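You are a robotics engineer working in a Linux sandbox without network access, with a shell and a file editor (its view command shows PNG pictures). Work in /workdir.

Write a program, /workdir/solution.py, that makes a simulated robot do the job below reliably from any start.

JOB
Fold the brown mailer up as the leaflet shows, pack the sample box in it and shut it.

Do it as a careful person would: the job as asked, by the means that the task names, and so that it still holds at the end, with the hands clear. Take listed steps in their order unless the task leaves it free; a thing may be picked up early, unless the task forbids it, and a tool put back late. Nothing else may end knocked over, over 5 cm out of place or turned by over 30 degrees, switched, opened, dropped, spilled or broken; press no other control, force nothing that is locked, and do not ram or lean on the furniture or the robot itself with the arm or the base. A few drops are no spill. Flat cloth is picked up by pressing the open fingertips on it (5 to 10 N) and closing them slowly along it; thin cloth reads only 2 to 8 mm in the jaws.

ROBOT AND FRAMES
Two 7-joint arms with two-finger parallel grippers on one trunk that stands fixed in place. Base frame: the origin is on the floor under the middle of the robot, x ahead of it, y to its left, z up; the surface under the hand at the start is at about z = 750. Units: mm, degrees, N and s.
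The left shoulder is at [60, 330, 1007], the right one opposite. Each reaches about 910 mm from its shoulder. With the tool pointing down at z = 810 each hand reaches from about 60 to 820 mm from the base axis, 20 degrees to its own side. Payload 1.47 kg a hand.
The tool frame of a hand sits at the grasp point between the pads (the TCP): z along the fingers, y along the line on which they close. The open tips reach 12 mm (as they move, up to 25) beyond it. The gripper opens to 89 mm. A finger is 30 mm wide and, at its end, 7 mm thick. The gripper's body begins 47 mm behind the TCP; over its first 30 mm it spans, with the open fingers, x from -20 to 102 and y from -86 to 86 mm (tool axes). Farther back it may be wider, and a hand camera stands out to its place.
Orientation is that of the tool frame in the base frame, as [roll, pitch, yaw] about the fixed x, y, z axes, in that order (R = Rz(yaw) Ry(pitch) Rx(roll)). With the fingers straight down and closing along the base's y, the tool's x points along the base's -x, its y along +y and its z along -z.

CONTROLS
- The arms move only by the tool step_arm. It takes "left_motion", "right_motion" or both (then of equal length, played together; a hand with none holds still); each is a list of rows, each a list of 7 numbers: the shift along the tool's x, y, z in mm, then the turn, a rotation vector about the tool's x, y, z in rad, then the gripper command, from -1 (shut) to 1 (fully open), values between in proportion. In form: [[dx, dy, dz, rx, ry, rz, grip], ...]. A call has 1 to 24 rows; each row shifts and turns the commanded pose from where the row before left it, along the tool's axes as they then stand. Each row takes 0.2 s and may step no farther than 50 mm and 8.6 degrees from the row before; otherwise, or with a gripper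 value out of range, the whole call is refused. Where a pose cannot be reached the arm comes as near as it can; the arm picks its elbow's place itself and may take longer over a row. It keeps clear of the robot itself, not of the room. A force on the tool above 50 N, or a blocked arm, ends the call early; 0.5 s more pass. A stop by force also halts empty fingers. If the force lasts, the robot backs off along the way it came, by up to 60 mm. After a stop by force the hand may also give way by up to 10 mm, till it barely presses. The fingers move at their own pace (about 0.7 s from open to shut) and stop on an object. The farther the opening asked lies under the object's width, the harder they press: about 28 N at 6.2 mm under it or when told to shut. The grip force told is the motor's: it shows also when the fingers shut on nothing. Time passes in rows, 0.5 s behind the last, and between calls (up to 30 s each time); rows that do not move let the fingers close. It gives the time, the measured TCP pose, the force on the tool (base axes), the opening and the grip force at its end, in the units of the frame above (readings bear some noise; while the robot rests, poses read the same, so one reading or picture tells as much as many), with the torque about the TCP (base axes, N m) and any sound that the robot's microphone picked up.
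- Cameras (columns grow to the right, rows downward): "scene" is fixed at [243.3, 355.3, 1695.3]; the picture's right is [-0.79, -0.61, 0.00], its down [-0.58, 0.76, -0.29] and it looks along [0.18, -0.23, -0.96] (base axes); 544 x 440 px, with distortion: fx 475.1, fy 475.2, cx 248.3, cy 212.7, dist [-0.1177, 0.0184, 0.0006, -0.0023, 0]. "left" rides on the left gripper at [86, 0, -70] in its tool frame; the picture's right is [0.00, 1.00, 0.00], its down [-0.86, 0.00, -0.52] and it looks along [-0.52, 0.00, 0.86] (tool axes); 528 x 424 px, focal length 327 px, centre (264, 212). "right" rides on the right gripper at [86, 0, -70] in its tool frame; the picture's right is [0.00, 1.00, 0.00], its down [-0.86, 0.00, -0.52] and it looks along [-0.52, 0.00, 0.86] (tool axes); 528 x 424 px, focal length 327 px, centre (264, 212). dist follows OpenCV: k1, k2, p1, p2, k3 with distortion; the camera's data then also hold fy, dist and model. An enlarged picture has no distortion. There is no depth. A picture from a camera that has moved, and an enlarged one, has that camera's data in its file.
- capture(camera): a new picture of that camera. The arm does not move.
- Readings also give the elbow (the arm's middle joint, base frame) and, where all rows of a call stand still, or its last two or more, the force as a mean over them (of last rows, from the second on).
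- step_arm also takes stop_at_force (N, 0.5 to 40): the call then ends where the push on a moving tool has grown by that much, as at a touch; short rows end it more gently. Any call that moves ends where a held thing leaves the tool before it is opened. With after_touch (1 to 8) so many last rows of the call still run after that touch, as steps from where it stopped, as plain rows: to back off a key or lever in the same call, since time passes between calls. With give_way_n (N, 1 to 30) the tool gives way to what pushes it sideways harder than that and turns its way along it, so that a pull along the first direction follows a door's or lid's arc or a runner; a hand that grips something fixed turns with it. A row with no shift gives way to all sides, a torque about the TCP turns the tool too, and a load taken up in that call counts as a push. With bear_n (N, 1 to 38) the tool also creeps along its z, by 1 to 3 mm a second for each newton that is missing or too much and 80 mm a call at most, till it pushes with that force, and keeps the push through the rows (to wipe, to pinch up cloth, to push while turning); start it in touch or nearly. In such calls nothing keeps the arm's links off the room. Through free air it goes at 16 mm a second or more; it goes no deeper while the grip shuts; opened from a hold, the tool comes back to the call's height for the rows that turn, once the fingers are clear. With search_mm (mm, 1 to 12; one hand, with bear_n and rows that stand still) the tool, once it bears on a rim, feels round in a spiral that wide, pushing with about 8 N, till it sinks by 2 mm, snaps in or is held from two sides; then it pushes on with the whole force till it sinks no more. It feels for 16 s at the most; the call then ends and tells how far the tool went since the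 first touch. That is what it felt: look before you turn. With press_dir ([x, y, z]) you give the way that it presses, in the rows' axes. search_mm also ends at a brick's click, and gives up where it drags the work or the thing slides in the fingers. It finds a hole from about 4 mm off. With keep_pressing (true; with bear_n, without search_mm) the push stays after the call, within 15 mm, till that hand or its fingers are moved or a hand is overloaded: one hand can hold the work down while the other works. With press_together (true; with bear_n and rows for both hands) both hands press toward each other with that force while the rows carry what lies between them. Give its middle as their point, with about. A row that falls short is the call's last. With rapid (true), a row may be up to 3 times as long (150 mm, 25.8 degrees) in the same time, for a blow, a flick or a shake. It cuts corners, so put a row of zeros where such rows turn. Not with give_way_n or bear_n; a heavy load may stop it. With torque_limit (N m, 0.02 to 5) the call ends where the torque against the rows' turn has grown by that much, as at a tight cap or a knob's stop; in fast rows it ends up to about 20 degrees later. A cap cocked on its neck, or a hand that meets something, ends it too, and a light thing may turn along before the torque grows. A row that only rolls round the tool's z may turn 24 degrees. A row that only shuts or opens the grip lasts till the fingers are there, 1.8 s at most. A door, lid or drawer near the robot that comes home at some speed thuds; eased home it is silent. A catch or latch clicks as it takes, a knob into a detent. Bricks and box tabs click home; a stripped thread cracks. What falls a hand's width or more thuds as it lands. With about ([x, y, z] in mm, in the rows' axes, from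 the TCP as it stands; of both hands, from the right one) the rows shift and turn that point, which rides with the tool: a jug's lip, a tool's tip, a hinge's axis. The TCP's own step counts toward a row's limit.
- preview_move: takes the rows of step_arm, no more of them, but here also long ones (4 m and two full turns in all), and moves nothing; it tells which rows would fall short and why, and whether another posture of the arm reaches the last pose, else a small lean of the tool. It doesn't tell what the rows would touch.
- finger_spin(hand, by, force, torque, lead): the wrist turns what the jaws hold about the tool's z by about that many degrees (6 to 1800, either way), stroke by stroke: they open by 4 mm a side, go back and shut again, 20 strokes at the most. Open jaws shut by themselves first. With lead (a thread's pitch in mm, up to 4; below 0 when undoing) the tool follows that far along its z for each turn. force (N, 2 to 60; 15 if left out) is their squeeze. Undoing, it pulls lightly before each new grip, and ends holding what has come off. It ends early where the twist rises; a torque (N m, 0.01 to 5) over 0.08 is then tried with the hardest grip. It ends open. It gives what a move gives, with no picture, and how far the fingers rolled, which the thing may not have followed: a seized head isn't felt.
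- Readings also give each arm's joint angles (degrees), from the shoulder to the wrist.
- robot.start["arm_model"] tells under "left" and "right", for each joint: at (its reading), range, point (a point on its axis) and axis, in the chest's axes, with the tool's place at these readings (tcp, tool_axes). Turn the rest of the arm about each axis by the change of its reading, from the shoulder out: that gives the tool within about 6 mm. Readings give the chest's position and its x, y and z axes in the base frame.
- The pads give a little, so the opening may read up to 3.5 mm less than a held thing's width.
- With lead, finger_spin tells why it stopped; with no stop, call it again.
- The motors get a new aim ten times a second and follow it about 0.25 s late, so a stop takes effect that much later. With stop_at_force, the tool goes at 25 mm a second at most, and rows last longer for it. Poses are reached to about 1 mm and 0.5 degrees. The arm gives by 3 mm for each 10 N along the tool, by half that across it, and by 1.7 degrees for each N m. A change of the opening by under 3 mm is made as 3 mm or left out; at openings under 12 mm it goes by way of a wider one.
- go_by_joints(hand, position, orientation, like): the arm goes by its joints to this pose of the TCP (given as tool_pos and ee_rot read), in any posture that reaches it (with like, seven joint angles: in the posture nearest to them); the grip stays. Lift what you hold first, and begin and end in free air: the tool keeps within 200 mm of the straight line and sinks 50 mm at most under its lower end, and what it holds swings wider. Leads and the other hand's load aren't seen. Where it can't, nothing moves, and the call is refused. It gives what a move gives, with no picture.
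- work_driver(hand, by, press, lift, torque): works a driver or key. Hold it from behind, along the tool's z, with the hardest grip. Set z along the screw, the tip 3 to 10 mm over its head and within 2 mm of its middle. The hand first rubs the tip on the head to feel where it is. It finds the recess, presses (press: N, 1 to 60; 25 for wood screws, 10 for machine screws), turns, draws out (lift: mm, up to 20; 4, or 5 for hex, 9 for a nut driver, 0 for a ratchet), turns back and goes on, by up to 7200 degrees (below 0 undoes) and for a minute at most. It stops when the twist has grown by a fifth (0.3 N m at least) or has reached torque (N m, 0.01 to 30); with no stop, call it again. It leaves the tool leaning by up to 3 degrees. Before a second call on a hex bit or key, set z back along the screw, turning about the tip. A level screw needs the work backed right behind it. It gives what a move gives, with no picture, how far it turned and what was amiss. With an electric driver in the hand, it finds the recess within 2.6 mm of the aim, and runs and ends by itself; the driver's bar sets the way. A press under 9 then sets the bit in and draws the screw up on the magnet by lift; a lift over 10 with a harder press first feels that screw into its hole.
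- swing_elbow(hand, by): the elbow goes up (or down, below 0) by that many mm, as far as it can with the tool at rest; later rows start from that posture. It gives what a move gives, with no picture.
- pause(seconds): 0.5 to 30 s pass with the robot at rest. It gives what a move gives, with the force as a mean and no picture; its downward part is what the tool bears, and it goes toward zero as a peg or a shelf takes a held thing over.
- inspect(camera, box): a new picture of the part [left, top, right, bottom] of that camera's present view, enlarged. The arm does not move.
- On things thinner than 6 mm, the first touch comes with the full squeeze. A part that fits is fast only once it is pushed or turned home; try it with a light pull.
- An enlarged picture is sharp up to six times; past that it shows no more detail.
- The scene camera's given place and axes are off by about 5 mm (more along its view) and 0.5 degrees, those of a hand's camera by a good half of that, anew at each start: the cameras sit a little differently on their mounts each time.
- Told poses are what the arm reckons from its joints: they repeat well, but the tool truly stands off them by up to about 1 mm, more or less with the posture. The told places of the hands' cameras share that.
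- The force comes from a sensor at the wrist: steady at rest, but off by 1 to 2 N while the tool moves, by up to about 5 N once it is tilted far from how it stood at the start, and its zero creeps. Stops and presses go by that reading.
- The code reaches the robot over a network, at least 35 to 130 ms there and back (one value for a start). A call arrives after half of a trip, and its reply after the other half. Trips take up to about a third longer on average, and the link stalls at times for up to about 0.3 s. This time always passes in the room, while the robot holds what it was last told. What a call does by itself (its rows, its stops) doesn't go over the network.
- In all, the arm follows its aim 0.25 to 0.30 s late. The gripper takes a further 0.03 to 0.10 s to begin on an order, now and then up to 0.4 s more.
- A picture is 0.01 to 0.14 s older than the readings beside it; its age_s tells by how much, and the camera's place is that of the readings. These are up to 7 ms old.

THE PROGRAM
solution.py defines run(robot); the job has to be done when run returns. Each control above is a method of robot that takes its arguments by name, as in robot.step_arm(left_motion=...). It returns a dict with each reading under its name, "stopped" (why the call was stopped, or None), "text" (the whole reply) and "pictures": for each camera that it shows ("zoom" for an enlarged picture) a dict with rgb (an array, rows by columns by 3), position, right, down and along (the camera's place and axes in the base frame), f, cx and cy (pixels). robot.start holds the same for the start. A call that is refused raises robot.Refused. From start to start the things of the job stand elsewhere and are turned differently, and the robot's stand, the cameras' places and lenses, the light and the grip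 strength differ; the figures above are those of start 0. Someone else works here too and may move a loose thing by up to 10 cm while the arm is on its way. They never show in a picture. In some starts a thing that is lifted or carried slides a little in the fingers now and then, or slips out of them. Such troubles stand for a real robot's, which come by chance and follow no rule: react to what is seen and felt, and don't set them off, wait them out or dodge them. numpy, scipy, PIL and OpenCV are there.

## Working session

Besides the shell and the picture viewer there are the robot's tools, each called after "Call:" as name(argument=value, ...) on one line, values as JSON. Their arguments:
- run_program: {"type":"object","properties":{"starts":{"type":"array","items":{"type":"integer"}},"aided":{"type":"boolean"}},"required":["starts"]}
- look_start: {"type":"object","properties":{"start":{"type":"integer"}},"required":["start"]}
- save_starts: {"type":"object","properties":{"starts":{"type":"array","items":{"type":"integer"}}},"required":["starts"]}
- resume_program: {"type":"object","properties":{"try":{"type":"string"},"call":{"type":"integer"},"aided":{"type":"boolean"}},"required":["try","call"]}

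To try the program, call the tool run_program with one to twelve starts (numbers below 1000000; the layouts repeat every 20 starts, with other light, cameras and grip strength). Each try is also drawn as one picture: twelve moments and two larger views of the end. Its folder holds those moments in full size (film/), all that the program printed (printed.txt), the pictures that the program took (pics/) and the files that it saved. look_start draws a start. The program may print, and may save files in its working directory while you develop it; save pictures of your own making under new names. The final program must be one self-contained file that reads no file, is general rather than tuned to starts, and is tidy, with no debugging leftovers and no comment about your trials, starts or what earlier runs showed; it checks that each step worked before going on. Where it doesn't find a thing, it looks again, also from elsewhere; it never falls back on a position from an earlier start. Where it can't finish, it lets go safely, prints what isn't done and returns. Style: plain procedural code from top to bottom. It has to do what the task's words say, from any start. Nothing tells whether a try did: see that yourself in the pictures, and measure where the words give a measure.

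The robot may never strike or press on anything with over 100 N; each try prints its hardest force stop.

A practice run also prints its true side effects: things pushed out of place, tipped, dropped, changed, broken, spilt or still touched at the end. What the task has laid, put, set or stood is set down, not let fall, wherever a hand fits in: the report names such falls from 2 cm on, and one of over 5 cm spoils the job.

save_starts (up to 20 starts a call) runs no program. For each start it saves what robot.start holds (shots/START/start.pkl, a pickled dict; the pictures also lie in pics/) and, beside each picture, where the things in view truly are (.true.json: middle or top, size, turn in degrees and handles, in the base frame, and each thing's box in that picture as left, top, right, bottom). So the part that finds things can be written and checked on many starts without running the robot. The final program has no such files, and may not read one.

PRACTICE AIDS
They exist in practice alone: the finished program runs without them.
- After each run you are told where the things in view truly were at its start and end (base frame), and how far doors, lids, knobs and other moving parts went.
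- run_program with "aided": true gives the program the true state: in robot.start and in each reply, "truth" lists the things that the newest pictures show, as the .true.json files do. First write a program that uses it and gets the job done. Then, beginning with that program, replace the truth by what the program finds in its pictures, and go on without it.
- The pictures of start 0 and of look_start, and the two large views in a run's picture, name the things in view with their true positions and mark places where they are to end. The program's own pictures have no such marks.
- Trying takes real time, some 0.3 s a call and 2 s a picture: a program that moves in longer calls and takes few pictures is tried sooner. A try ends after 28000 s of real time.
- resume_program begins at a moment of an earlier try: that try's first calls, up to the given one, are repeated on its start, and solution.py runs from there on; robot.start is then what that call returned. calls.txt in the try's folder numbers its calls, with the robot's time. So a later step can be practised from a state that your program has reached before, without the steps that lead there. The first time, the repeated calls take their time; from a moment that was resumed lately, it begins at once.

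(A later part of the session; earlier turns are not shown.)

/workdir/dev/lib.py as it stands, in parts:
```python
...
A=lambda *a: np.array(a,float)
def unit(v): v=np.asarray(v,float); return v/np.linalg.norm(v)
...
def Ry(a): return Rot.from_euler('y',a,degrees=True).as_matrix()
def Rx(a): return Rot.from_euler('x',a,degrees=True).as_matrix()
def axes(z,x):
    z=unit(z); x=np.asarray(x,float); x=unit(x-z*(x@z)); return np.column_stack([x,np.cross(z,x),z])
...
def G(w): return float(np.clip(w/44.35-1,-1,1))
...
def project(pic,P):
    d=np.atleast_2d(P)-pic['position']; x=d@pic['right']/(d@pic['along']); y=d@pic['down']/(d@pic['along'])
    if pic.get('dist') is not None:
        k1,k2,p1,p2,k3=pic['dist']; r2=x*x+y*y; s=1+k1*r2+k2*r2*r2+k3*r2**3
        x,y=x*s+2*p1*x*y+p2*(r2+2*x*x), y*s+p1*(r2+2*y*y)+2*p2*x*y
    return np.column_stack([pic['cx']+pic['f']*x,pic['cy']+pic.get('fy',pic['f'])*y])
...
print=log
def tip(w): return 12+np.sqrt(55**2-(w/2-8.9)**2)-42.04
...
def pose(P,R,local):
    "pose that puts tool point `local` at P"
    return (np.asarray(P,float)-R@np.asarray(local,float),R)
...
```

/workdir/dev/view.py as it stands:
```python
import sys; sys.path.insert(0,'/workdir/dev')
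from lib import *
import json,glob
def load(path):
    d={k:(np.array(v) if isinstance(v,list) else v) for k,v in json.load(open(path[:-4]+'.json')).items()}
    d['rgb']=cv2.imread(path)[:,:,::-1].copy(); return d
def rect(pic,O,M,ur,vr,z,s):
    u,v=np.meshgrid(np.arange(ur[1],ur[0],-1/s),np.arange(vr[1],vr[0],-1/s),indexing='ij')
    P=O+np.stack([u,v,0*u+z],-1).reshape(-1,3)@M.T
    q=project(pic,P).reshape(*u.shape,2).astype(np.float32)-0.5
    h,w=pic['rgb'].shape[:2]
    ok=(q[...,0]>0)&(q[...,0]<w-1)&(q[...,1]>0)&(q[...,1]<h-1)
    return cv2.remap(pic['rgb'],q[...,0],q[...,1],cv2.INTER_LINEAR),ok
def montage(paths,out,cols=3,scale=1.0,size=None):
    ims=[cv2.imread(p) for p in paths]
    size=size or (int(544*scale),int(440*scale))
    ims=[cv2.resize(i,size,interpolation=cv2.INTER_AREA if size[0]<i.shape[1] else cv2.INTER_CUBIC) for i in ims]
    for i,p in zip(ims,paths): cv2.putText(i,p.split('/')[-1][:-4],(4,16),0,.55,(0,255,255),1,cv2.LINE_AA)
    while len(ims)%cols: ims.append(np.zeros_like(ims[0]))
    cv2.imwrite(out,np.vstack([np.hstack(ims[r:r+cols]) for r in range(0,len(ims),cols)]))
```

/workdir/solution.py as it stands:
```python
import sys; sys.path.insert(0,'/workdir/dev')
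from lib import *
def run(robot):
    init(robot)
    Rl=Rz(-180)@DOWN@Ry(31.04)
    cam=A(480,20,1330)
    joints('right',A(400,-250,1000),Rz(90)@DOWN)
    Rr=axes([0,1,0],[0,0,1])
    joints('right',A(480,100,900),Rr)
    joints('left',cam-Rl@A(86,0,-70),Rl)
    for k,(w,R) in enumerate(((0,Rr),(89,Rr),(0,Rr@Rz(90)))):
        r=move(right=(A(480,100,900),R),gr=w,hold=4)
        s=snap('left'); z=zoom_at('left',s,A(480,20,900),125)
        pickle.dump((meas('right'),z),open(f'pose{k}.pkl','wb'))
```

```bash
cd /workdir; python - <<'E'
import sys,glob; sys.path.insert(0,'dev')
from view import *
out=[]; d=sorted(glob.glob('runs/*'))[-1]
for k,plane in enumerate('yyx'):
    (p,R),pic=pickle.load(open(f'{d}/pose{k}.pkl','rb'))
    s=2
    a,z=np.meshgrid(np.arange(-120,120,1/s),np.arange(-220,30,1/s))
    L=np.stack([a*(plane=='x'),a*(plane=='y'),z],-1).reshape(-1,3)
    q=project(pic,p+L@R.T).reshape(*a.shape,2).astype(np.float32)-.5
    im=cv2.remap(pic['rgb'],q[...,0],q[...,1],cv2.INTER_LINEAR)
    im=(255*(im/255.)**.6).astype(np.uint8)
    for t in range(-100,101,20):
        cv2.line(im,((t+120)*s,0),((t+120)*s,700),(255,255,0),1) ; cv2.putText(im,str(t),((t+120)*s+2,12),0,.35,(255,0,0),1)
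    for t in range(-200,30,20):
        cv2.line(im,(0,(t+220)*s),(700,(t+220)*s),(255,255,0),1); cv2.putText(im,str(t),(0,(t+220)*s-2),0,.35,(255,0,0),1)
    out.append(im)
cv2.imwrite('pics/a.png',np.hstack(out)[:,:,::-1])
E
```

```text
(no output)
```

View /workdir/pics/a.png

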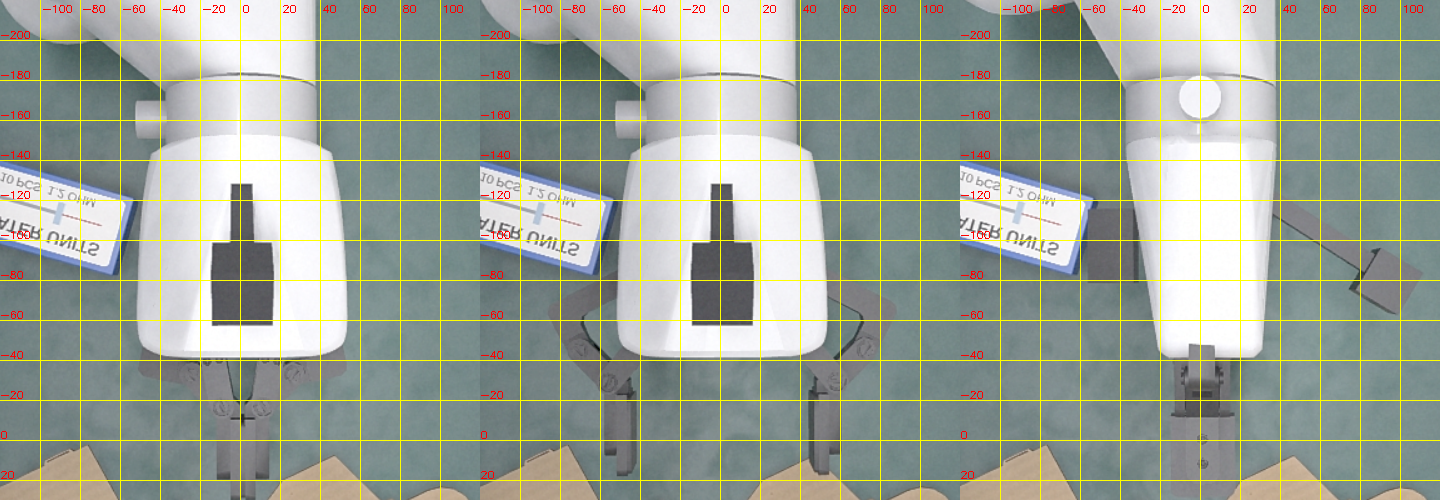

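```bash
cd /workdir
cat > dev/coll.py <<'E'
import sys; sys.path.insert(0,'/workdir/dev')
from lib import *
import builtins; print=builtins.print
def mir(p): return [(u,-v) for u,v in p][::-1]
def sym(p): return p+mir(p)
PAN={'base':(None,None,sym([(-56.5,98),(56.5,98)])),
 'F':('base',('u',-56.5,1),sym([(-109.7,95.5),(-56.5,95.5)])),
 'B':('base',('u',56.5,-1),sym([(56.5,95.5),(110,95.5)])),
 'Lid':('B',('u',110,-1),sym([(110,88),(219.5,88)])),
 'T':('Lid',('u',219.5,-1),sym([(219.5,82.8),(245,82.8),(260,76),(266.7,60)]))}
ear=[(3.3,94.5),(3.3,143.7),(7.3,147.7),(35.5,147.7),(49.5,123),(51,94.5)]
for s,c in ((1,'l'),(-1,'r')):
    f=(lambda p:p) if s>0 else mir
    PAN[c+'FE']=('F',('v',94.5*s,s),f([(-56.5-a,v) for a,v in ear]))
    PAN[c+'BE']=('B',('v',94.5*s,s),f([(56.5+a,v) for a,v in ear]))
    PAN[c+'O']=('base',('v',98*s,s),f([(-58.2,98),(-58.2,151.5),(58.2,151.5),(58.2,98)]))
    PAN[c+'W']=(c+'O',('v',151.5*s,s),f([(-54.2,151.5),(-54.2,158),(54.2,158),(54.2,151.5)]))
    PAN[c+'I']=(c+'W',('v',158*s,s),f([(-54,158),(-51,209.7),(-40,212.7),(40,212.7),(51,209.7),(54,158)]))
    PAN[c+'G']=('Lid',('v',87*s,s),f([(112.5,87),(114,93),(124,109),(137,120),(159,131.3),(198,131.3),(213,87)]))
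def frames(ang):
    F={}
    for k,(par,h,poly) in PAN.items():
        if par is None: F[k]=(A(0,0,0),np.eye(3)); continue
        t,R=F[par]; a=ang.get(k,0)*h[2]
        r=Ry(a) if h[0]=='u' else Rx(a); c=A(h[1],0,1.4) if h[0]=='u' else A(0,h[1],1.4)
        F[k]=(t+R@(c-r@c),R@r)
    return F
def boxpts(x,y,z,s=3):
    g=[np.linspace(a,b,max(2,int(abs(b-a)/s)+1)) for a,b in (x,y,z)]
    P=np.stack(np.meshgrid(*g,indexing='ij'),-1); m=np.ones(P.shape[:3],bool); m[1:-1,1:-1,1:-1]=False
    return P[m]
def bar(a,b,r,hx):
    out=[]
    for t in np.linspace(0,1,12):
        c=a+(b-a)*t
        for th in np.linspace(0,2*np.pi,12,endpoint=False):
            for x in np.linspace(-hx,hx,7): out.append((x,c[0]+r*np.cos(th),c[1]+r*np.sin(th)))
    return np.array(out)
import functools
@functools.lru_cache(None)
def grip(w):
    t=tip(w); h=w/2; G={}
    for s,n in ((1,'+'),(-1,'-')):
        m=A(1,s,1)
        G['pad'+n]=boxpts((-15,15),(h,h+7),(t-40,t),1.5)*m
        G['back'+n]=boxpts((-7.5,7.5),(h+7,h+13.5),(t-40,t-9))*m
        G['link'+n]=np.vstack([bar(A(h+11,t-46),A(h+26,t-61),7.5,8),bar(A(h+11,t-46),A(20,-76),5.5,15)])*m
        k=A(h+26,t-61); d=unit(k-A(35,-91)); e=k+A(d[1],-d[0])*18-d*10
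        G['knuck'+n]=np.vstack([bar(k,e,7,7),bar(e,A(35,-91),6,7)])*m
    b=boxpts((-1,1),(-52,52),(-155,-47),4); b=np.vstack([boxpts((-25,25),(-52,52),(-155,-47),4)])
    b[:,0]=b[:,0]/25*(24.5+(-47-b[:,2])/108*12.5)+2.5*(155+b[:,2])/108
    b[:,0]*=np.where(abs(b[:,1])>35,1-(abs(b[:,1])-35)/17*.35,1); G['body']=b
    G['bbox']=boxpts((-58,-30),(-22,22),(-120,-85),4)
    G['cam']=np.vstack([boxpts((-14,14),(-13,13),(-22,0))@Ry(-31).T+A(86,0,-73),np.linspace(A(36,0,-120),A(80,0,-90),20)])
    G['wrist']=np.array([(42*np.cos(a),42*np.sin(a),z) for a in np.linspace(0,6.28,40) for z in np.arange(-290,-155,5)])
    return G
def pdist(Q,poly):
    poly=np.array(poly,float); a=poly; b=np.roll(poly,-1,0); d=b-a
    q=Q[:,None,:2]-a; t=np.clip((q*d).sum(-1)/(d*d).sum(-1),0,1); e=np.linalg.norm(q-t[...,None]*d,axis=-1).min(1)
    cr=d[:,0]*q[...,1]-d[:,1]*q[...,0]; e[(cr>=0).all(1)|(cr<=0).all(1)]=0
    return np.where(e>0,np.hypot(e,np.maximum(abs(Q[:,2]-1.4)-1.4,0)),abs(Q[:,2]-1.4)-1.4)
def check(ps,w,ang,lim=6,skip=()):
    "ps=(p,R) in mailer frame"
    F=frames(ang); out=[]
    for g,P in grip(round(w)).items():
        X=ps[0]+P@ps[1].T
        if X[:,2].min()<lim and g[:3]not in('pad','bac'): out.append((X[:,2].min(),g,'table'))
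        for k,(t,R) in F.items():
            if k in skip: continue
            Q=(X-t)@R; Q=Q[abs(Q[:,2]-1.4)<lim+1.4]
            if len(Q):
                d=pdist(Q,PAN[k][2]).min()
                if d<lim: out.append((d,g,k))
    return ' '.join(f'{g}/{k}:{d:.0f}' for d,g,k in sorted(out))
def between(a,wa,b,wb):
    from scipy.spatial import cKDTree
    X=[np.vstack([p+P@R.T for P in grip(round(w)).values()]) for (p,R),w in ((a,wa),(b,wb))]
    return cKDTree(X[0]).query(X[1])[0].min()
def hand(lu,lv,cam):
    return axes(-A(np.tan(np.radians(lu)),np.tan(np.radians(lv)),1),A(np.cos(np.radians(cam)),np.sin(np.radians(cam)),0))
E
python - <<'E'
import sys; sys.path.insert(0,'/workdir/dev')
from coll import *
for w in (0,89): print({k:(v.min(0).round(),v.max(0).round()) for k,v in grip(w).items() if k in('knuck+','cam')})
# holder for back wall
h=pose(A(0,180,2.8),hand(0,15,180),A(0,0,tip(0)))
for a in (60,90,120,140): print(a,check(h,0,{'F':84,'B':a},lim=15))
E
```

```text
{'knuck+': (array([ -7.,  19., -97.]), array([  7.,  52., -30.])), 'cam': (array([  36.,  -13., -120.]), array([109.,  13., -66.]))}
{'knuck+': (array([ -7.,  29., -97.]), array([  7.,  85., -42.])), 'cam': (array([  36.,  -13., -120.]), array([109.,  13., -66.]))}
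60 pad+/lI:-1 pad-/lI:-0 back+/lI:5 back-/lI:11
90 pad+/lI:-1 pad-/lI:-0 back+/lI:5 back-/lI:11
120 pad+/lI:-1 pad-/lI:-0 back+/lI:5 back-/lI:11
140 pad+/lI:-1 pad-/lI:-0 back+/lI:5 back-/lI:11
```

```bash
cd /workdir; mkdir -p src; cat > src/a_core.py <<'E'
import re

import cv2
import numpy as np
from scipy.spatial.transform import Rotation

HAND = {1: "left", -1: "right"}
CARD = 2.8
robot = None
last = {}      # the newest readings
aim = {}       # side -> commanded (position, rotation, opening)
holding = {}   # side -> (force at rest, force to press with), while that hand holds the mailer down
mailer = {"origin": np.array([0.0, 0.0, 750.0]), "yaw": 0.0}


class Trouble(Exception):
    """A step that did not work."""


# ---------------------------------------------------------------- geometry

def vec(*values):
    return np.array(values, float)


def unit(v):
    return v / np.linalg.norm(v)


def cos(degrees):
    return np.cos(np.radians(degrees))


def sin(degrees):
    return np.sin(np.radians(degrees))


def turn(axis, degrees):
    return Rotation.from_euler(axis, degrees, degrees=True).as_matrix()


def wrap(degrees):
    return (degrees + 180) % 360 - 180


def tip(opening):
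    """How far the fingertips stand beyond the TCP."""
    return np.sqrt(55 ** 2 - (opening / 2 - 8.9) ** 2) - 30.04


def leaning(forward, left, camera=180):
    """A tool that points down, its body leaning by these angles, its camera at this bearing."""
    z = -unit(vec(sin(forward) / cos(forward), sin(left) / cos(left), 1))
    x = vec(cos(camera), sin(camera), 0)
    x = unit(x - z * (x @ z))
    return np.column_stack([x, np.cross(z, x), z])


def placed(point, rotation, opening, x=0.0, y=0.0):
    """The waypoint that brings the spot (x, y) of the fingertips' plane to a point of the base frame."""
    return point - rotation @ vec(x, y, tip(opening)), rotation, opening


def on_mailer(point, rotation, opening, x=0.0, y=0.0):
    """As placed, with point and rotation in the mailer's frame."""
    frame = turn("z", mailer["yaw"])
    return placed(mailer["origin"] + frame @ np.asarray(point, float), frame @ rotation, opening, x, y)


def in_mailer(point):
    return turn("z", mailer["yaw"]).T @ (point - mailer["origin"])


# ---------------------------------------------------------------- moving

def noted(reply):
    if "left_tool_pos" in reply:
        last.clear()
        last.update(reply)
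    return reply


def measured(side):
    hand = HAND[side]
    return vec(*last[hand + "_tool_pos"]), Rotation.from_euler("xyz", last[hand + "_ee_rot"], degrees=True).as_matrix()


def fingertip(side, x=0.0, y=0.0):
    position, rotation = measured(side)
    return position + rotation @ vec(x, y, tip(aim[side][2]))


def force(side):
    return vec(*last.get(HAND[side] + "_mean force", last[HAND[side] + "_wrist_force"]))


def width(side):
    return last[HAND[side] + "_width"]


def resync(side):
    aim[side] = (*measured(side), aim[side][2])


def wait(seconds):
    for _ in range(int(np.ceil(seconds / 30))):
        noted(robot.pause(seconds=min(seconds, 30)))


def split(start, waypoints, mm, degrees):
    """Poses, one for each row, that lead through the waypoints."""
    poses = []
    for end in waypoints:
        swing = Rotation.from_matrix(start[1].T @ end[1]).as_rotvec()
        count = int(np.ceil(max(np.linalg.norm(end[0] - start[0]) / mm, np.degrees(np.linalg.norm(swing)) / degrees, 1) - 1e-6))
        for part in np.arange(1, count + 1) / count:
            poses.append((start[0] + part * (end[0] - start[0]),
                          start[1] @ Rotation.from_rotvec(part * swing).as_matrix(),
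                          start[2] + part * (end[2] - start[2])))
        start = end
    return poses


def rows(start, poses):
    result = []
    for pose in poses:
        shift = start[1].T @ (pose[0] - start[0])
        swing = Rotation.from_matrix(start[1].T @ pose[1]).as_rotvec()
        result.append([float(value) for value in (*shift, *swing, np.clip(pose[2] / 44.35 - 1, -1, 1))])
        start = pose
    return result


def go(side, *waypoints, mm=30, degrees=8, rest=0, **options):
    """Move one hand through the waypoints. Tells whether it stopped at the force that the options ask for."""
    poses = split(aim[side], waypoints, mm, degrees)
    poses += poses[-1:] * rest
    while poses:
        reply = noted(robot.step_arm(**{HAND[side] + "_motion": rows(aim[side], poses[:24])}, **options))
        stopped = reply["stopped"]
        if not stopped and "out of reach" not in reply["text"]:
            aim[side] = poses[:24][-1]
            poses = poses[24:]
            continue
        row = re.search(r"row (\d+)", stopped or reply["text"])
        done = min(int(row.group(1)), len(poses)) if row else 1
        aim[side] = (*measured(side), poses[done - 1][2])
        trace("stop", stopped or [l for l in reply["text"].split("\n") if "out of reach" in l])
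        if not stopped:
            raise Trouble(f"the {HAND[side]} hand cannot reach its pose")
        if "as much as was asked" not in stopped and "left the tool" not in stopped:
            raise Trouble(f"the {HAND[side]} hand ran into something")
        if -side in holding:    # any stop makes the other hand give way
            press(-side)
        if "as much as was asked" in stopped:
            return True
        poses = split(aim[side], poses[done:done + 1], mm, degrees) + poses[done + 1:]
    return False


def shifted(side, shift, opening=None):
    position, rotation, now = aim[side]
    return position + np.asarray(shift, float), rotation, now if opening is None else opening


def set_opening(side, opening):
    go(side, shifted(side, (0, 0, 0), opening), rest=3)


def travel(side, waypoint, like=None):
    """Go by the joints through free air."""
    position, rotation, opening = waypoint
    angles = Rotation.from_matrix(rotation).as_euler("xyz", degrees=True)
    posture = {"like": like} if like else {}
    noted(robot.go_by_joints(hand=HAND[side], position=position.tolist(), orientation=angles.tolist(), **posture))
    aim[side] = position, rotation, aim[side][2]
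    if opening != aim[side][2]:
        set_opening(side, opening)


def touch_down(side, depth=10):
    """Lower the hand till it feels the surface."""
    if not go(side, shifted(side, (0, 0, -depth)), mm=0.5, stop_at_force=3):
        raise Trouble(f"the {HAND[side]} hand finds no surface under it")


def press(side):
    """Bring a holding hand to its force."""
    at_rest, wanted = holding[side]
    for _ in range(8):
        felt = force(side) - at_rest
        step = (felt - vec(0, 0, wanted)) / vec(2.2, 2.2, 3.6)
        if np.linalg.norm(step) < 0.7:
            return
        touching = felt[2] > 1.5
        go(side, shifted(side, step if touching else (0, 0, step[2])), mm=2 if touching else 0.8, rest=2)
    raise Trouble(f"the {HAND[side]} hand cannot hold the mailer down")


def hold(side, u, v, forward, outward, newtons=22):
    """Hold the mailer down with shut fingers."""
    rotation = leaning(forward, side * outward)
    spot = lambda z: on_mailer((u, v, z), rotation, 0, 15 * np.sign(-forward), 7 * side)
    go(side, spot(110))
    go(side, spot(25), mm=20)
    go(side, spot(6), mm=8, rest=2)
    holding[side] = force(side), newtons
    press(side)


def let_go(side):
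    holding.pop(side, None)
    go(side, shifted(side, (0, 0, 12)), mm=4)
    go(side, shifted(side, (0, 0, 100)))
E
cat > src/c_fold.py <<'E'


# ---------------------------------------------------------------- folding

def ready(side, opening=0):
    """Stand clear, beside and above the mailer."""
    like = [-60 * side, -15, 15 * side, 100, 5 * side, 80, 130 * side]
    travel(side, placed(vec(380, 280 * side, 1010), leaning(0, 0), opening), like)


def edge_pose(flap, lead, lift, out, height, lean):
    """Both fingers' narrow sides at a flap's edge, one of them `lead` ahead of the other and `lift` above it."""
    outward = vec(cos(flap["bearing"]), sin(flap["bearing"]), 0)
    along = np.cross(vec(0, 0, 1), outward)
    span = flap["opening"] + 7
    across = unit(along * np.sqrt(span ** 2 - lead ** 2 - lift ** 2) - outward * lead + vec(0, 0, lift))
    z = -outward * sin(lean) - vec(0, 0, cos(lean))
    z = unit(z - across * (z @ across))
    x = np.cross(across, z)
    x *= np.sign(x @ vec(cos(flap["camera"]), sin(flap["camera"]), 0))
    point = outward * (flap["hinge"] + out) + along * flap["aside"] + vec(0, 0, flap["table"] + height)
    return on_mailer(point, np.column_stack([x, np.cross(z, x), z]), flap["opening"], -15 * np.sign(x @ outward))


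def on_arc(flap, angle, radius, lean, below=0.0):
    """The fingers' tips on a flap's outer face, this far from its crease, when it stands at this angle."""
    out = radius * cos(angle) + CARD / 2 * sin(angle) - below * sin(lean)
    height = radius * sin(angle) + CARD / 2 * (1 - cos(angle)) - below * cos(lean)
    return edge_pose(flap, 0, 0, out, height, lean)


def get_under(side, flap, holder):
    """Get the fingers under a flat flap: one lifts its edge by friction, the other takes it over from lower down."""
    edge, bite = flap["length"], flap["bite"]
    outward = vec(cos(flap["bearing"]), sin(flap["bearing"]), 0)
    flap["table"] = 0.0
    go(side, edge_pose(flap, 3, -1, edge + 9, 110, -2))
    go(side, edge_pose(flap, 3, -1, edge + 9, 25, -2), edge_pose(flap, 3, -1, edge + 9, 4, -2), mm=15, rest=2)
    hold(-side, *holder)
    touch_down(side)
    x = -15 * np.sign(aim[side][1][:, 0] @ turn("z", mailer["yaw"]) @ outward)
    flap["table"] = in_mailer(fingertip(side, x))[2] - 0.7
    at_rest = force(side)
    go(side, edge_pose(flap, 3, -1, edge + 1.5 - bite, 0.5, -2), mm=2, rest=2)
    found = in_mailer(fingertip(side, x)) @ outward - 1.2 - flap["hinge"] - edge
    trace("push", flap["table"], found, force(side) - at_rest)
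    go(side, edge_pose(flap, 3, 7, edge + 1 - bite, 4.5, -2),
       edge_pose(flap, -2.5, 7, edge + 1 - bite, 4.5, -2),
       edge_pose(flap, -2.5, 0, edge + 1 - bite, 1, -2),
       edge_pose(flap, 0, 0, edge - bite, 1, -2), mm=2, degrees=3, rest=2)
    trace("under", force(side) - at_rest)


def fold_front_wall():
    flap = dict(bearing=180, hinge=56.5, length=53.2, aside=50, opening=60, camera=180, bite=6.5)
    get_under(-1, flap, (22, 45, 0, 30))
    go(-1, *[on_arc(flap, angle, radius, -2, 6) for angle, radius in ((15, 47), (25, 46), (35, 46), (50, 47), (70, 49))], mm=6, rest=2)
    trace("70")
    go(-1, *[on_arc(flap, angle, 44, 0) for angle in range(90, 141, 10)], on_arc(flap, 147, 44, 0), mm=8, rest=2)
    for k in range(4):
        trace("over")
        wait(30)
    go(-1, *[on_arc(flap, angle, 44, 0) for angle in range(140, 89, -10)], on_arc(flap, 70, 53, 0, 8), mm=8)
    go(-1, shifted(-1, (-10, 0, 0)), shifted(-1, (-10, 0, 100)))
    let_go(1)
    trace("front")


def fold_back_wall():
    flap = dict(bearing=0, hinge=56.5, length=210.2, aside=-20, opening=50, camera=180, bite=4.5)
    get_under(-1, flap, (0, 180, 0, 15))
    for angle, radius, lean in ((6, 206, 0), (12, 206, 5), (20, 206, 10), (30, 206, 15), (45, 205, 20), (60, 205, 20), (75, 204, 20)):
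        go(-1, on_arc(flap, angle, radius, lean, 8), mm=10, rest=2)
        trace(angle)
    for angle, radius, lean in ((90, 185, 20), (105, 150, 20), (120, 120, 20), (130, 80, 20), (135, 44, 20), (147, 44, 15)):
        go(-1, on_arc(flap, angle, radius, lean), mm=12, rest=2)
        trace(angle)
    wait(60)
    trace("held")
    for angle, radius, lean in ((130, 44, 20), (125, 80, 20), (115, 120, 20), (100, 150, 20), (85, 185, 20), (70, 195, 20)):
        go(-1, on_arc(flap, angle, radius, lean), mm=12, rest=2)
        trace(angle)
    go(-1, shifted(-1, (0, 0, 70)))
    trace("back")
E
cat > dev/aid.py <<'E'
import builtins
np.set_printoptions(precision=1,suppress=True,linewidth=200)
TRUTH={}
SHORT={'front wall':'F','back wall':'B','lid':'Lid','tuck flap':'T'}
for s_,c_ in (('left','l'),('right','r')):
    for n_,k_ in (('outer wall','O'),('wall top','W'),('inner wall','I'),('front ear','FE'),('back ear','BE'),('lid wing','G')): SHORT[s_+' '+n_]=c_+k_
FRESH=[]
_noted=noted
def noted(reply):
    if reply.get('truth'):
        FRESH[:]=[t['name'].replace('brown mailer ','') for t in reply['truth']]
        for t in reply['truth']: TRUTH[t['name'].replace('brown mailer ','')]=t
    for l in reply.get('text','').split('\n'):
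        if 'sound' in l or 'click' in l or 'heard' in l: log('   ~',l[:150])
    return _noted(reply)
def log(*a):
    with open('log.txt','a') as f: builtins.print(*[round(float(x),1) if isinstance(x,(float,np.floating)) else x for x in a],file=f)
SHOW=set()
def trace(*a):
    if a[0]=='stop':
        if 'as much as was asked' not in str(a[1]): log('  !',str(a[1])[:170])
        return
    t=TRUTH.get('brown mailer'); s=''
    if t:
        d=in_mailer(vec(*t['centre']))
        s=f"d{d[0]:.0f},{d[1]:.0f},{d[2]-1:.0f},{wrap(t['yaw']+90-mailer['yaw']):.0f}{' tilt%d'%t['tilt'] if t['tilt'] else ''}|"+' '.join(f"{v}={TRUTH[k]['now']:.0f}" for k,v in SHORT.items() if k in FRESH and abs(TRUTH[k]['now'])>=1 and (not SHOW or v in SHOW))
    f=' '.join(HAND[h][0].upper()+','.join('%.1f'%x for x in force(h)) for h in (1,-1) if np.linalg.norm(force(h))>.8)
    log(*a,s+'|'+f)
def true_pose():
    t=TRUTH['brown mailer']; mailer['origin']=vec(*t['centre'][:2],750); mailer['yaw']=wrap(t['yaw']+90)
def snap(cam): return noted(robot.capture(camera=cam))['pictures'][cam]
def begin(r):
    global robot
    robot=r; noted(r.start)
    if 'left_tool_pos' not in r.start: wait(.5)
    for s in (1,-1): aim[s]=(*measured(s), 0 if width(s)<2 else width(s))
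E
cat > dev/mk <<'E'
#!/bin/bash
# usage: dev/mk < body-of-run   (builds a dev solution.py)
cd /workdir; { cat src/a_core.py src/b_*.py src/c_*.py src/d_*.py 2>/dev/null; cat dev/aid.py; echo "def run(r):"; echo "    begin(r)"; echo "    try:"; sed 's/^/        /'; echo "    except Trouble as e: log('TROUBLE',e); trace('end')"; } > solution.py; python -m py_compile solution.py
E
chmod +x dev/mk
python - <<'E'
import json
for s in (2,10): 
    for c in ('left','right'):
        for t in json.load(open(f'/workdir/shots/{s}/pics/000_{c}.true.json'))['things']:
            if t['name']=='sample box': print(s,t['centre'],t['yaw'])
E
dev/mk <<'E'
true_pose()
ready(1); ready(-1); log(last['left_joint angles'],last['right_joint angles']); snap('scene')
fold_front_wall()
ready(1); ready(-1); snap('scene'); true_pose()
fold_back_wall()
let_go(1); ready(1); ready(-1); snap('scene'); trace('end')
E
```

```text
2 [508.0, -224.0, 763.0] 160.0
2 [508.0, -224.0, 763.0] 160.0
10 [395.0, -272.0, 763.0] -69.0
10 [395.0, -272.0, 763.0] -69.0
```

Call:
run_program(starts=[10], aided=true)

```text
start 10: the program ran to its end; ended at 36 s after 16 calls; force stops 0; side effects: pk mailer is still touched; picture: runs/025_start10/film.png
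truly, at the start (base frame, mm): brown mailer middle [356.0, 41.0, 751.0], turned -87.0 degrees; sample box middle [395.0, -272.0, 763.0], turned -69.0 degrees; brown mailer inside top [360.0, 41.0, 753.0], turned -87.0 degrees; brown mailer left back ear middle [431.0, 165.0, 751.0], turned to 0.0 degrees (shut 90.0, open 0.0); brown mailer left lid wing middle [515.0, 156.0, 751.0], turned to 0.0 degrees (shut 90.0, open 0.0); brown mailer left outer wall middle [349.0, 166.0, 751.0], turned to -0.0 degrees (shut 90.0, open 0.0); brown mailer left wall top middle [347.0, 196.0, 751.0], turned to 0.0 degrees (shut 90.0, open 0.0); brown mailer left inner wall middle [346.0, 225.0, 751.0], turned to 0.0 degrees (shut 90.0, open 0.0); brown mailer back wall middle [439.0, 45.0, 751.0], turned to -0.0 degrees (shut 90.0, open 0.0); brown mailer lid middle [520.0, 50.0, 751.0], turned to -0.0 degrees (shut 90.0, open 0.0); brown mailer left front ear middle [267.0, 156.0, 751.0], turned to -0.0 degrees (shut 90.0, open 0.0); brown mailer tuck flap middle [597.0, 54.0, 751.0], turned to -0.0 degrees (shut 90.0, open 0.0); brown mailer front wall middle [273.0, 36.0, 751.0], turned to 0.0 degrees (shut 90.0, open 0.0); brown mailer right inner wall middle [366.0, -143.0, 751.0], turned to 0.0 degrees (shut 90.0, open 0.0); brown mailer right wall top middle [364.0, -114.0, 751.0], turned to 0.0 degrees (shut 90.0, open 0.0); brown mailer right back ear middle [444.0, -74.0, 751.0], turned to 0.0 degrees (shut 90.0, open 0.0)
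truly, at the end (base frame, mm): brown mailer middle [356.0, 41.0, 751.0], turned -87.0 degrees; sample box middle [395.0, -272.0, 763.0], turned -69.0 degrees; brown mailer inside top [360.0, 41.0, 753.0], turned -87.0 degrees; brown mailer front wall middle [273.0, 36.0, 752.0], turned to 0.0 degrees (shut 90.0, open 0.0); brown mailer left outer wall middle [349.0, 166.0, 751.0], turned to 0.0 degrees (shut 90.0, open 0.0); brown mailer back wall middle [439.0, 45.0, 751.0], turned to 0.0 degrees (shut 90.0, open 0.0); brown mailer right front ear middle [281.0, -83.0, 752.0], turned to -0.0 degrees (shut 90.0, open 0.0); brown mailer left back ear middle [431.0, 165.0, 751.0], turned to 0.0 degrees (shut 90.0, open 0.0); brown mailer left wall top middle [347.0, 196.0, 752.0], turned to -0.0 degrees (shut 90.0, open 0.0); brown mailer left inner wall middle [346.0, 225.0, 752.0], turned to -0.0 degrees (shut 90.0, open 0.0); brown mailer right outer wall middle [362.0, -84.0, 751.0], turned to 0.0 degrees (shut 90.0, open 0.0); brown mailer lid middle [520.0, 50.0, 752.0], turned to -0.0 degrees (shut 90.0, open 0.0); brown mailer left lid wing middle [515.0, 156.0, 752.0], turned to 0.0 degrees (shut 90.0, open 0.0); brown mailer right wall top middle [364.0, -114.0, 752.0], turned to -0.0 degrees (shut 90.0, open 0.0); brown mailer right back ear middle [444.0, -74.0, 752.0], turned to 0.0 degrees (shut 90.0, open 0.0); brown mailer right inner wall middle [366.0, -143.0, 752.0], turned to -0.0 degrees (shut 90.0, open 0.0)
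truly, parts that move: brown mailer left back ear turns from 90 (shut) to 0 (open) degrees: 0 at the start, 0 to 0 on the way, 0 at the end; brown mailer left lid wing turns from 90 (shut) to 0 (open) degrees: 0 at the start, 0 to 0 on the way, 0 at the end; brown mailer left outer wall turns from 90 (shut) to 0 (open) degrees: -0 at the start, -0 to -0 on the way, 0 at the end; brown mailer left wall top turns from 90 (shut) to 0 (open) degrees: 0 at the start, 0 to 0 on the way, -0 at the end; brown mailer left inner wall turns from 90 (shut) to 0 (open) degrees: 0 at the start, 0 to 0 on the way, -0 at the end; brown mailer back wall turns from 90 (shut) to 0 (open) degrees: -0 at the start, -0 to -0 on the way, 0 at the end; brown mailer lid turns from 90 (shut) to 0 (open) degrees: -0 at the start, -0 to -0 on the way, -0 at the end; brown mailer left front ear turns from 90 (shut) to 0 (open) degrees: -0 at the start, -0 to -0 on the way, 0 at the end
```

```bash
cd /workdir; dev/l
```

```text
runs/025_start10
[-53.4, -47.4, 43.5, 131.9, 30.7, 86.9, 157.3] [68.8, -46.1, -42.5, 132.2, -29.2, 85.8, -141.5]
TROUBLE the right hand finds no surface under it
end d0,0,-0,0||L0.5,-0.1,20.6
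```

```bash
cd /workdir; python - <<'E'
import sys; sys.path.insert(0,'dev')
from view import *
import builtins; print=builtins.print
tiles=[]
for s in range(20):
    acc=None
    for c in ('scene','right','left'):
        pic=load(f'shots/{s}/pics/000_{c}.png')
        if c=='scene' and pic.get('dist') is None: pass
        im,ok=rect(pic,A(0,0,750),np.eye(3),(100,950),(-550,650),0,.25)
        hsv=cv2.cvtColor(cv2.GaussianBlur(im,(3,3),0),cv2.COLOR_RGB2HSV)
        g=ok&(hsv[...,0]>45)&(hsv[...,0]<100)&(hsv[...,1]>25)&(hsv[...,2]>35)
        if acc is None: acc=im*ok[...,None]; G=g
        else:
            dark=(hsv[...,2]<60)&~g
            m=ok&~dark; acc[m]=im[m]; G|=g
    G=cv2.morphologyEx(G.astype(np.uint8),cv2.MORPH_OPEN,np.ones((3,3)))>0
    rows=np.nonzero(G.sum(1)>12)[0]; xe=950-rows.max()*4
    cv2.line(acc,(0,rows.max()),(300,rows.max()),(255,0,0),1)
    for x in (600,700,800): cv2.line(acc,(0,(950-x)//4),(20,(950-x)//4),(255,255,0),1)
    cv2.line(acc,(650//4,0),(650//4,300),(255,255,0),1)
    cv2.putText(acc,f'{s} xe{xe}',(3,205),0,.5,(255,255,0),1); tiles.append(acc)
cv2.imwrite('pics/a.png',np.vstack([np.hstack(tiles[i:i+5]) for i in range(0,20,5)])[:,:,::-1])
E
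```

```text
(no output)
```

View /workdir/pics/a.png

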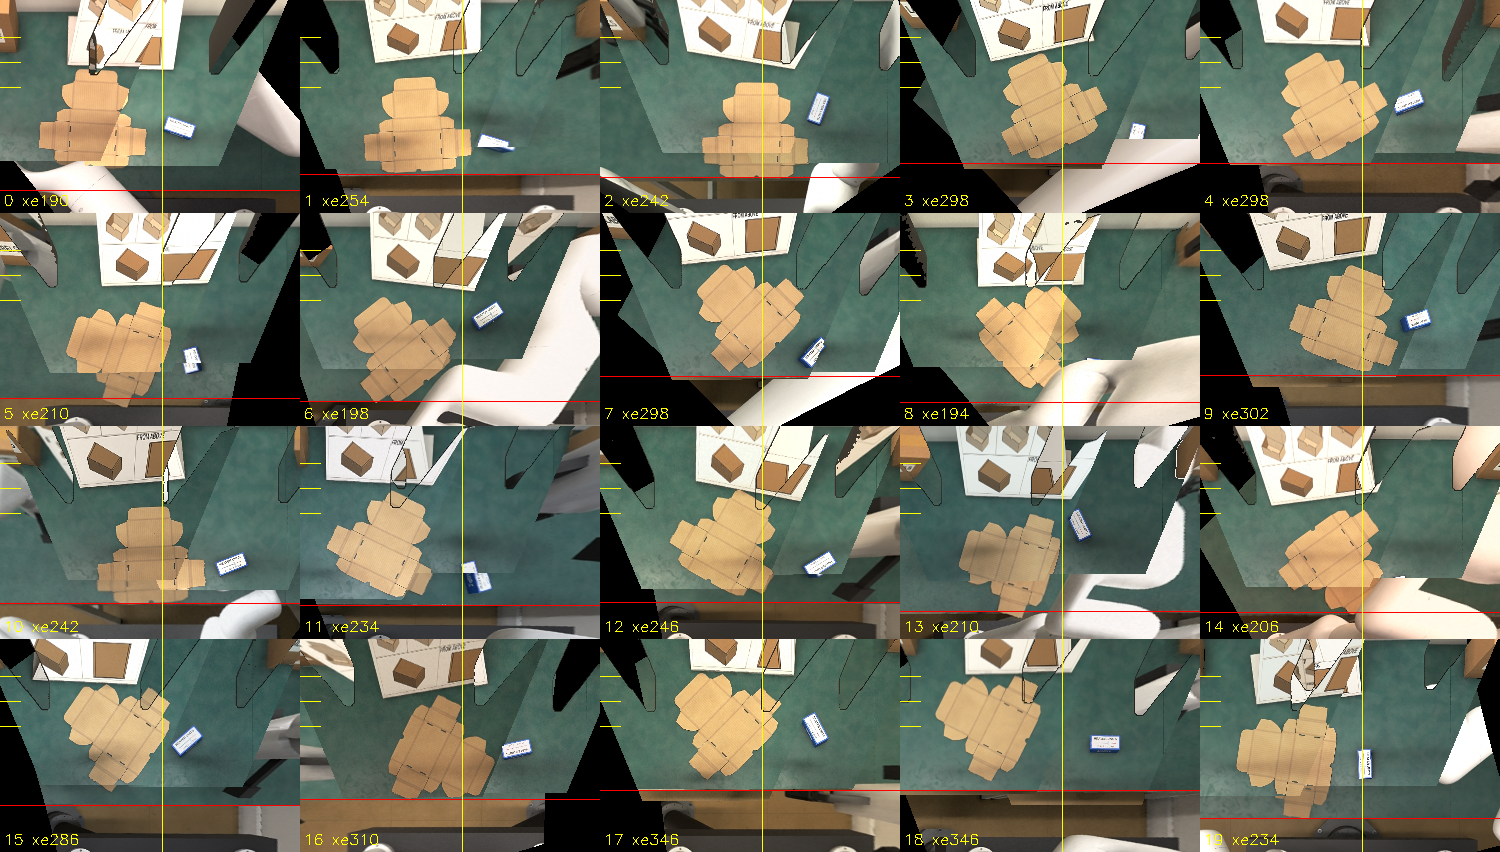

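```bash
cd /workdir
python - <<'E'
s=open('src/c_fold.py').read()
s=s.replace("(22, 45, 0, 30)","(18, 68, 0, 38)")
s+='''

def push_forward(distance):
    """Push the mailer away from the robot by its front edge."""
    spot = lambda u, z: on_mailer((u, -10, z), leaning(0, 0), 88, -15)
    go(-1, spot(-120, 120))
    go(-1, spot(-120, 20), mm=20)
    go(-1, spot(-120, 1.2), mm=8, rest=2)
    go(-1, spot(-109.7 + distance, 1.2), mm=10, rest=2)
    go(-1, spot(-120 + distance, 3), spot(-120 + distance, 100), mm=15)
'''
open('src/c_fold.py','w').write(s)
E
dev/mk <<'E'
true_pose()
ready(1); ready(-1); snap('scene')
fold_back_wall()
let_go(1); ready(1); ready(-1); snap('scene'); trace('end'); true_pose()
push_forward(70); snap('scene'); trace('pushed'); true_pose()
fold_front_wall()
ready(1); ready(-1); snap('scene'); true_pose(); trace('end')
E
```

```text
(no output)
```

Call:
run_program(starts=[10], aided=true)

```text
start 10: the program ran to its end; ended at 44 s after 23 calls; force stops 0; side effects: pk mailer left inner is still touched; picture: runs/026_start10/film.png
truly, at the start (base frame, mm): brown mailer middle [356.0, 41.0, 751.0], turned -87.0 degrees; sample box middle [395.0, -272.0, 763.0], turned -69.0 degrees; brown mailer inside top [360.0, 41.0, 753.0], turned -87.0 degrees; brown mailer left back ear middle [431.0, 165.0, 751.0], turned to 0.0 degrees (shut 90.0, open 0.0); brown mailer left lid wing middle [515.0, 156.0, 751.0], turned to 0.0 degrees (shut 90.0, open 0.0); brown mailer left outer wall middle [349.0, 166.0, 751.0], turned to -0.0 degrees (shut 90.0, open 0.0); brown mailer left wall top middle [347.0, 196.0, 751.0], turned to 0.0 degrees (shut 90.0, open 0.0); brown mailer left inner wall middle [346.0, 225.0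, 751.0], turned to 0.0 degrees (shut 90.0, open 0.0); brown mailer back wall middle [439.0, 45.0, 751.0], turned to -0.0 degrees (shut 90.0, open 0.0); brown mailer lid middle [520.0, 50.0, 751.0], turned to -0.0 degrees (shut 90.0, open 0.0); brown mailer left front ear middle [267.0, 156.0, 751.0], turned to -0.0 degrees (shut 90.0, open 0.0); brown mailer tuck flap middle [597.0, 54.0, 751.0], turned to -0.0 degrees (shut 90.0, open 0.0); brown mailer front wall middle [273.0, 36.0, 751.0], turned to 0.0 degrees (shut 90.0, open 0.0); brown mailer right inner wall middle [366.0, -143.0, 751.0], turned to 0.0 degrees (shut 90.0, open 0.0); brown mailer right wall top middle [364.0, -114.0, 751.0], turned to 0.0 degrees (shut 90.0, open 0.0); brown mailer right back ear middle [444.0, -74.0, 751.0], turned to 0.0 degrees (shut 90.0, open 0.0)
truly, at the end (base frame, mm): brown mailer middle [356.0, 41.0, 752.0], turned -87.0 degrees; sample box middle [395.0, -272.0, 763.0], turned -69.0 degrees; brown mailer inside top [360.0, 41.0, 753.0], turned -87.0 degrees; brown mailer left inner wall middle [346.0, 225.0, 751.0], turned to 0.4 degrees (shut 90.0, open 0.0); brown mailer left wall top middle [347.0, 196.0, 751.0], turned to -0.3 degrees (shut 90.0, open 0.0); brown mailer tuck flap middle [597.0, 54.0, 752.0], turned to 0.0 degrees (shut 90.0, open 0.0); brown mailer left outer wall middle [349.0, 166.0, 751.0], turned to -0.0 degrees (shut 90.0, open 0.0); brown mailer left back ear middle [431.0, 165.0, 752.0], turned to -0.0 degrees (shut 90.0, open 0.0); brown mailer left front ear middle [268.0, 156.0, 752.0], turned to -0.0 degrees (shut 90.0, open 0.0); brown mailer lid middle [520.0, 50.0, 752.0], turned to 0.0 degrees (shut 90.0, open 0.0); brown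 mailer right lid wing middle [527.0, -56.0, 752.0], turned to 0.0 degrees (shut 90.0, open 0.0); brown mailer left lid wing middle [515.0, 156.0, 752.0], turned to -0.0 degrees (shut 90.0, open 0.0); leaflet middle [808.0, 123.0, 883.0], turned -85.0 degrees; brown mailer back wall middle [439.0, 45.0, 752.0], turned to -0.0 degrees (shut 90.0, open 0.0); brown mailer front wall middle [273.0, 36.0, 752.0], turned to 0.0 degrees (shut 90.0, open 0.0); brown mailer right back ear middle [444.0, -74.0, 752.0], turned to 0.0 degrees (shut 90.0, open 0.0)
truly, parts that move: brown mailer left back ear turns from 90 (shut) to 0 (open) degrees: 0 at the start, 0 to 0 on the way, -0 at the end; brown mailer left lid wing turns from 90 (shut) to 0 (open) degrees: 0 at the start, 0 to 0 on the way, -0 at the end; brown mailer left outer wall turns from 90 (shut) to 0 (open) degrees: -0 at the start, -0 to -0 on the way, -0 at the end; brown mailer left wall top turns from 90 (shut) to 0 (open) degrees: 0 at the start, -0.3 to 0 on the way, -0.3 at the end; brown mailer left inner wall turns from 90 (shut) to 0 (open) degrees: 0 at the start, 0 to 0.4 on the way, 0.4 at the end; brown mailer back wall turns from 90 (shut) to 0 (open) degrees: -0 at the start, -0 to -0 on the way, -0 at the end; brown mailer lid turns from 90 (shut) to 0 (open) degrees: -0 at the start, -0 to -0 on the way, 0 at the end; brown mailer left front ear turns from 90 (shut) to 0 (open) degrees: -0 at the start, -0 to -0 on the way, -0 at the end
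```

```bash
cd /workdir; dev/l
```

```text
runs/026_start10
TROUBLE the left hand cannot hold the mailer down
end d0,0,1,0||L-2.5,0.3,17.0
```

```bash
cd /workdir; python - <<'E'
s=open('src/a_core.py').read()
s=s.replace("""        if np.linalg.norm(step) < 0.7:
            return
""","""        if np.abs(step).max() < 1.1:
            return
        trace("press", felt)
""")
open('src/a_core.py','w').write(s)
s=open('src/c_fold.py').read()
s=s.replace("""    hold(-side, *holder)
    touch_down(side)
""","""    touch_down(side)
    hold(-side, *holder)
""")
open('src/c_fold.py','w').write(s)
E
dev/mk <<'E'
true_pose()
ready(1); ready(-1); snap('scene')
fold_back_wall()
let_go(1); ready(1); ready(-1); snap('scene'); trace('end'); true_pose()
push_forward(70); snap('scene'); trace('pushed'); true_pose()
fold_front_wall()
ready(1); ready(-1); snap('scene'); true_pose(); trace('end')
E
```

```text
(no output)
```

Call:
run_program(starts=[10], aided=true)

```text
start 10: the program ran to its end; ended at 45 s after 21 calls; force stops 0; side effects: pk mailer flap is still touched; pk mailer left inner is still touched; picture: runs/027_start10/film.png
truly, at the start (base frame, mm): brown mailer middle [356.0, 41.0, 751.0], turned -87.0 degrees; sample box middle [395.0, -272.0, 763.0], turned -69.0 degrees; brown mailer inside top [360.0, 41.0, 753.0], turned -87.0 degrees; brown mailer left back ear middle [431.0, 165.0, 751.0], turned to 0.0 degrees (shut 90.0, open 0.0); brown mailer left lid wing middle [515.0, 156.0, 751.0], turned to 0.0 degrees (shut 90.0, open 0.0); brown mailer left outer wall middle [349.0, 166.0, 751.0], turned to -0.0 degrees (shut 90.0, open 0.0); brown mailer left wall top middle [347.0, 196.0, 751.0], turned to 0.0 degrees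 (shut 90.0, open 0.0); brown mailer left inner wall middle [346.0, 225.0, 751.0], turned to 0.0 degrees (shut 90.0, open 0.0); brown mailer back wall middle [439.0, 45.0, 751.0], turned to -0.0 degrees (shut 90.0, open 0.0); brown mailer lid middle [520.0, 50.0, 751.0], turned to -0.0 degrees (shut 90.0, open 0.0); brown mailer left front ear middle [267.0, 156.0, 751.0], turned to -0.0 degrees (shut 90.0, open 0.0); brown mailer tuck flap middle [597.0, 54.0, 751.0], turned to -0.0 degrees (shut 90.0, open 0.0); brown mailer front wall middle [273.0, 36.0, 751.0], turned to 0.0 degrees (shut 90.0, open 0.0); brown mailer right inner wall middle [366.0, -143.0, 751.0], turned to 0.0 degrees (shut 90.0, open 0.0); brown mailer right wall top middle [364.0, -114.0, 751.0], turned to 0.0 degrees (shut 90.0, open 0.0); brown mailer right back ear middle [444.0, -74.0, 751.0], turned to 0.0 degrees (shut 90.0, open 0.0)
truly, at the end (base frame, mm): brown mailer middle [352.0, 41.0, 752.0], turned -88.0 degrees; sample box middle [395.0, -272.0, 763.0], turned -69.0 degrees; brown mailer inside top [356.0, 41.0, 753.0], turned -88.0 degrees; brown mailer left inner wall middle [345.0, 225.0, 751.0], turned to 0.7 degrees (shut 90.0, open 0.0); brown mailer left wall top middle [346.0, 196.0, 751.0], turned to -0.6 degrees (shut 90.0, open 0.0); brown mailer tuck flap middle [574.0, 48.0, 830.0], turned to 4.8 degrees (shut 90.0, open 0.0); brown mailer left outer wall middle [347.0, 166.0, 751.0], turned to -0.0 degrees (shut 90.0, open 0.0); brown mailer left back ear middle [429.0, 163.0, 757.0], turned to -0.0 degrees (shut 90.0, open 0.0); brown mailer left front ear middle [266.0, 158.0, 752.0], turned to 0.2 degrees (shut 90.0, open 0.0); brown mailer lid middle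 [508.0, 46.0, 790.0], turned to 16.3 degrees (shut 90.0, open 0.0); brown mailer right lid wing middle [512.0, -60.0, 791.0], turned to 0.0 degrees (shut 90.0, open 0.0); brown mailer left lid wing middle [505.0, 152.0, 791.0], turned to -0.0 degrees (shut 90.0, open 0.0); brown mailer back wall middle [434.0, 44.0, 758.0], turned to 13.1 degrees (shut 90.0, open 0.0); brown mailer front wall middle [269.0, 38.0, 752.0], turned to 0.0 degrees (shut 90.0, open 0.0); leaflet middle [808.0, 123.0, 883.0], turned -85.0 degrees; brown mailer right back ear middle [437.0, -76.0, 757.0], turned to 0.0 degrees (shut 90.0, open 0.0)
truly, parts that move: brown mailer left back ear turns from 90 (shut) to 0 (open) degrees: 0 at the start, 0 to 0 on the way, -0 at the end; brown mailer left lid wing turns from 90 (shut) to 0 (open) degrees: 0 at the start, 0 to 0 on the way, -0 at the end; brown mailer left outer wall turns from 90 (shut) to 0 (open) degrees: -0 at the start, -0 to -0 on the way, -0 at the end; brown mailer left wall top turns from 90 (shut) to 0 (open) degrees: 0 at the start, -0.6 to 0 on the way, -0.6 at the end; brown mailer left inner wall turns from 90 (shut) to 0 (open) degrees: 0 at the start, 0 to 0.7 on the way, 0.7 at the end; brown mailer back wall turns from 90 (shut) to 0 (open) degrees: -0 at the start, -0 to 13.1 on the way, 13.1 at the end; brown mailer lid turns from 90 (shut) to 0 (open) degrees: -0 at the start, -0 to 16.3 on the way, 16.3 at the end; brown mailer left front ear turns from 90 (shut) to 0 (open) degrees: -0 at the start, -0 to 0.2 on the way, 0.2 at the end
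```

```bash
cd /workdir; dev/l
```

```text
runs/027_start10
press [0. 0. 0.] d0,0,-0,0||R-0.3,-0.2,0.9
press [-2.5  0.2  6.6] d0,0,1,0||L-2.1,-0.2,6.6 R-0.1,-0.1,0.8
press [-4.1  1.  16.8] d0,0,1,0||L-3.7,0.7,16.8
press [ 0.  -0.3 17.3] d0,0,1,0||L0.4,-0.7,17.3
push 0.2 -2.6 [ 4.5  0.6 -0.3] d-1,0,1,0||L-0.7,-0.9,20.6 R4.5,0.6,0.2
under [ 2.5  0.  -0.3] d-2,0,1,0||L-0.8,-0.8,20.6 R2.5,0.0,0.2
6 d-2,0,1,0|B=2 Lid=2|L-0.9,-0.8,20.7 R3.5,-0.4,-0.0
12 d-3,0,1,-1|B=5 Lid=6|L-1.1,-0.7,20.7 R5.0,-1.8,0.3
20 d-3,0,1,-1|B=9 Lid=11 T=3|L-1.3,-0.6,20.9 R5.9,-1.2,0.8
  ! ['right hand out of reach, approached as far as the arm can: row 4 (row 4: the arm is stretched; short by 6.0 mm and 1.0 degrees)']
TROUBLE the right hand cannot reach its pose
end d-4,0,1,-1|B=13 Lid=16 T=5|L-1.2,-0.7,20.5 R6.7,0.2,1.6
```

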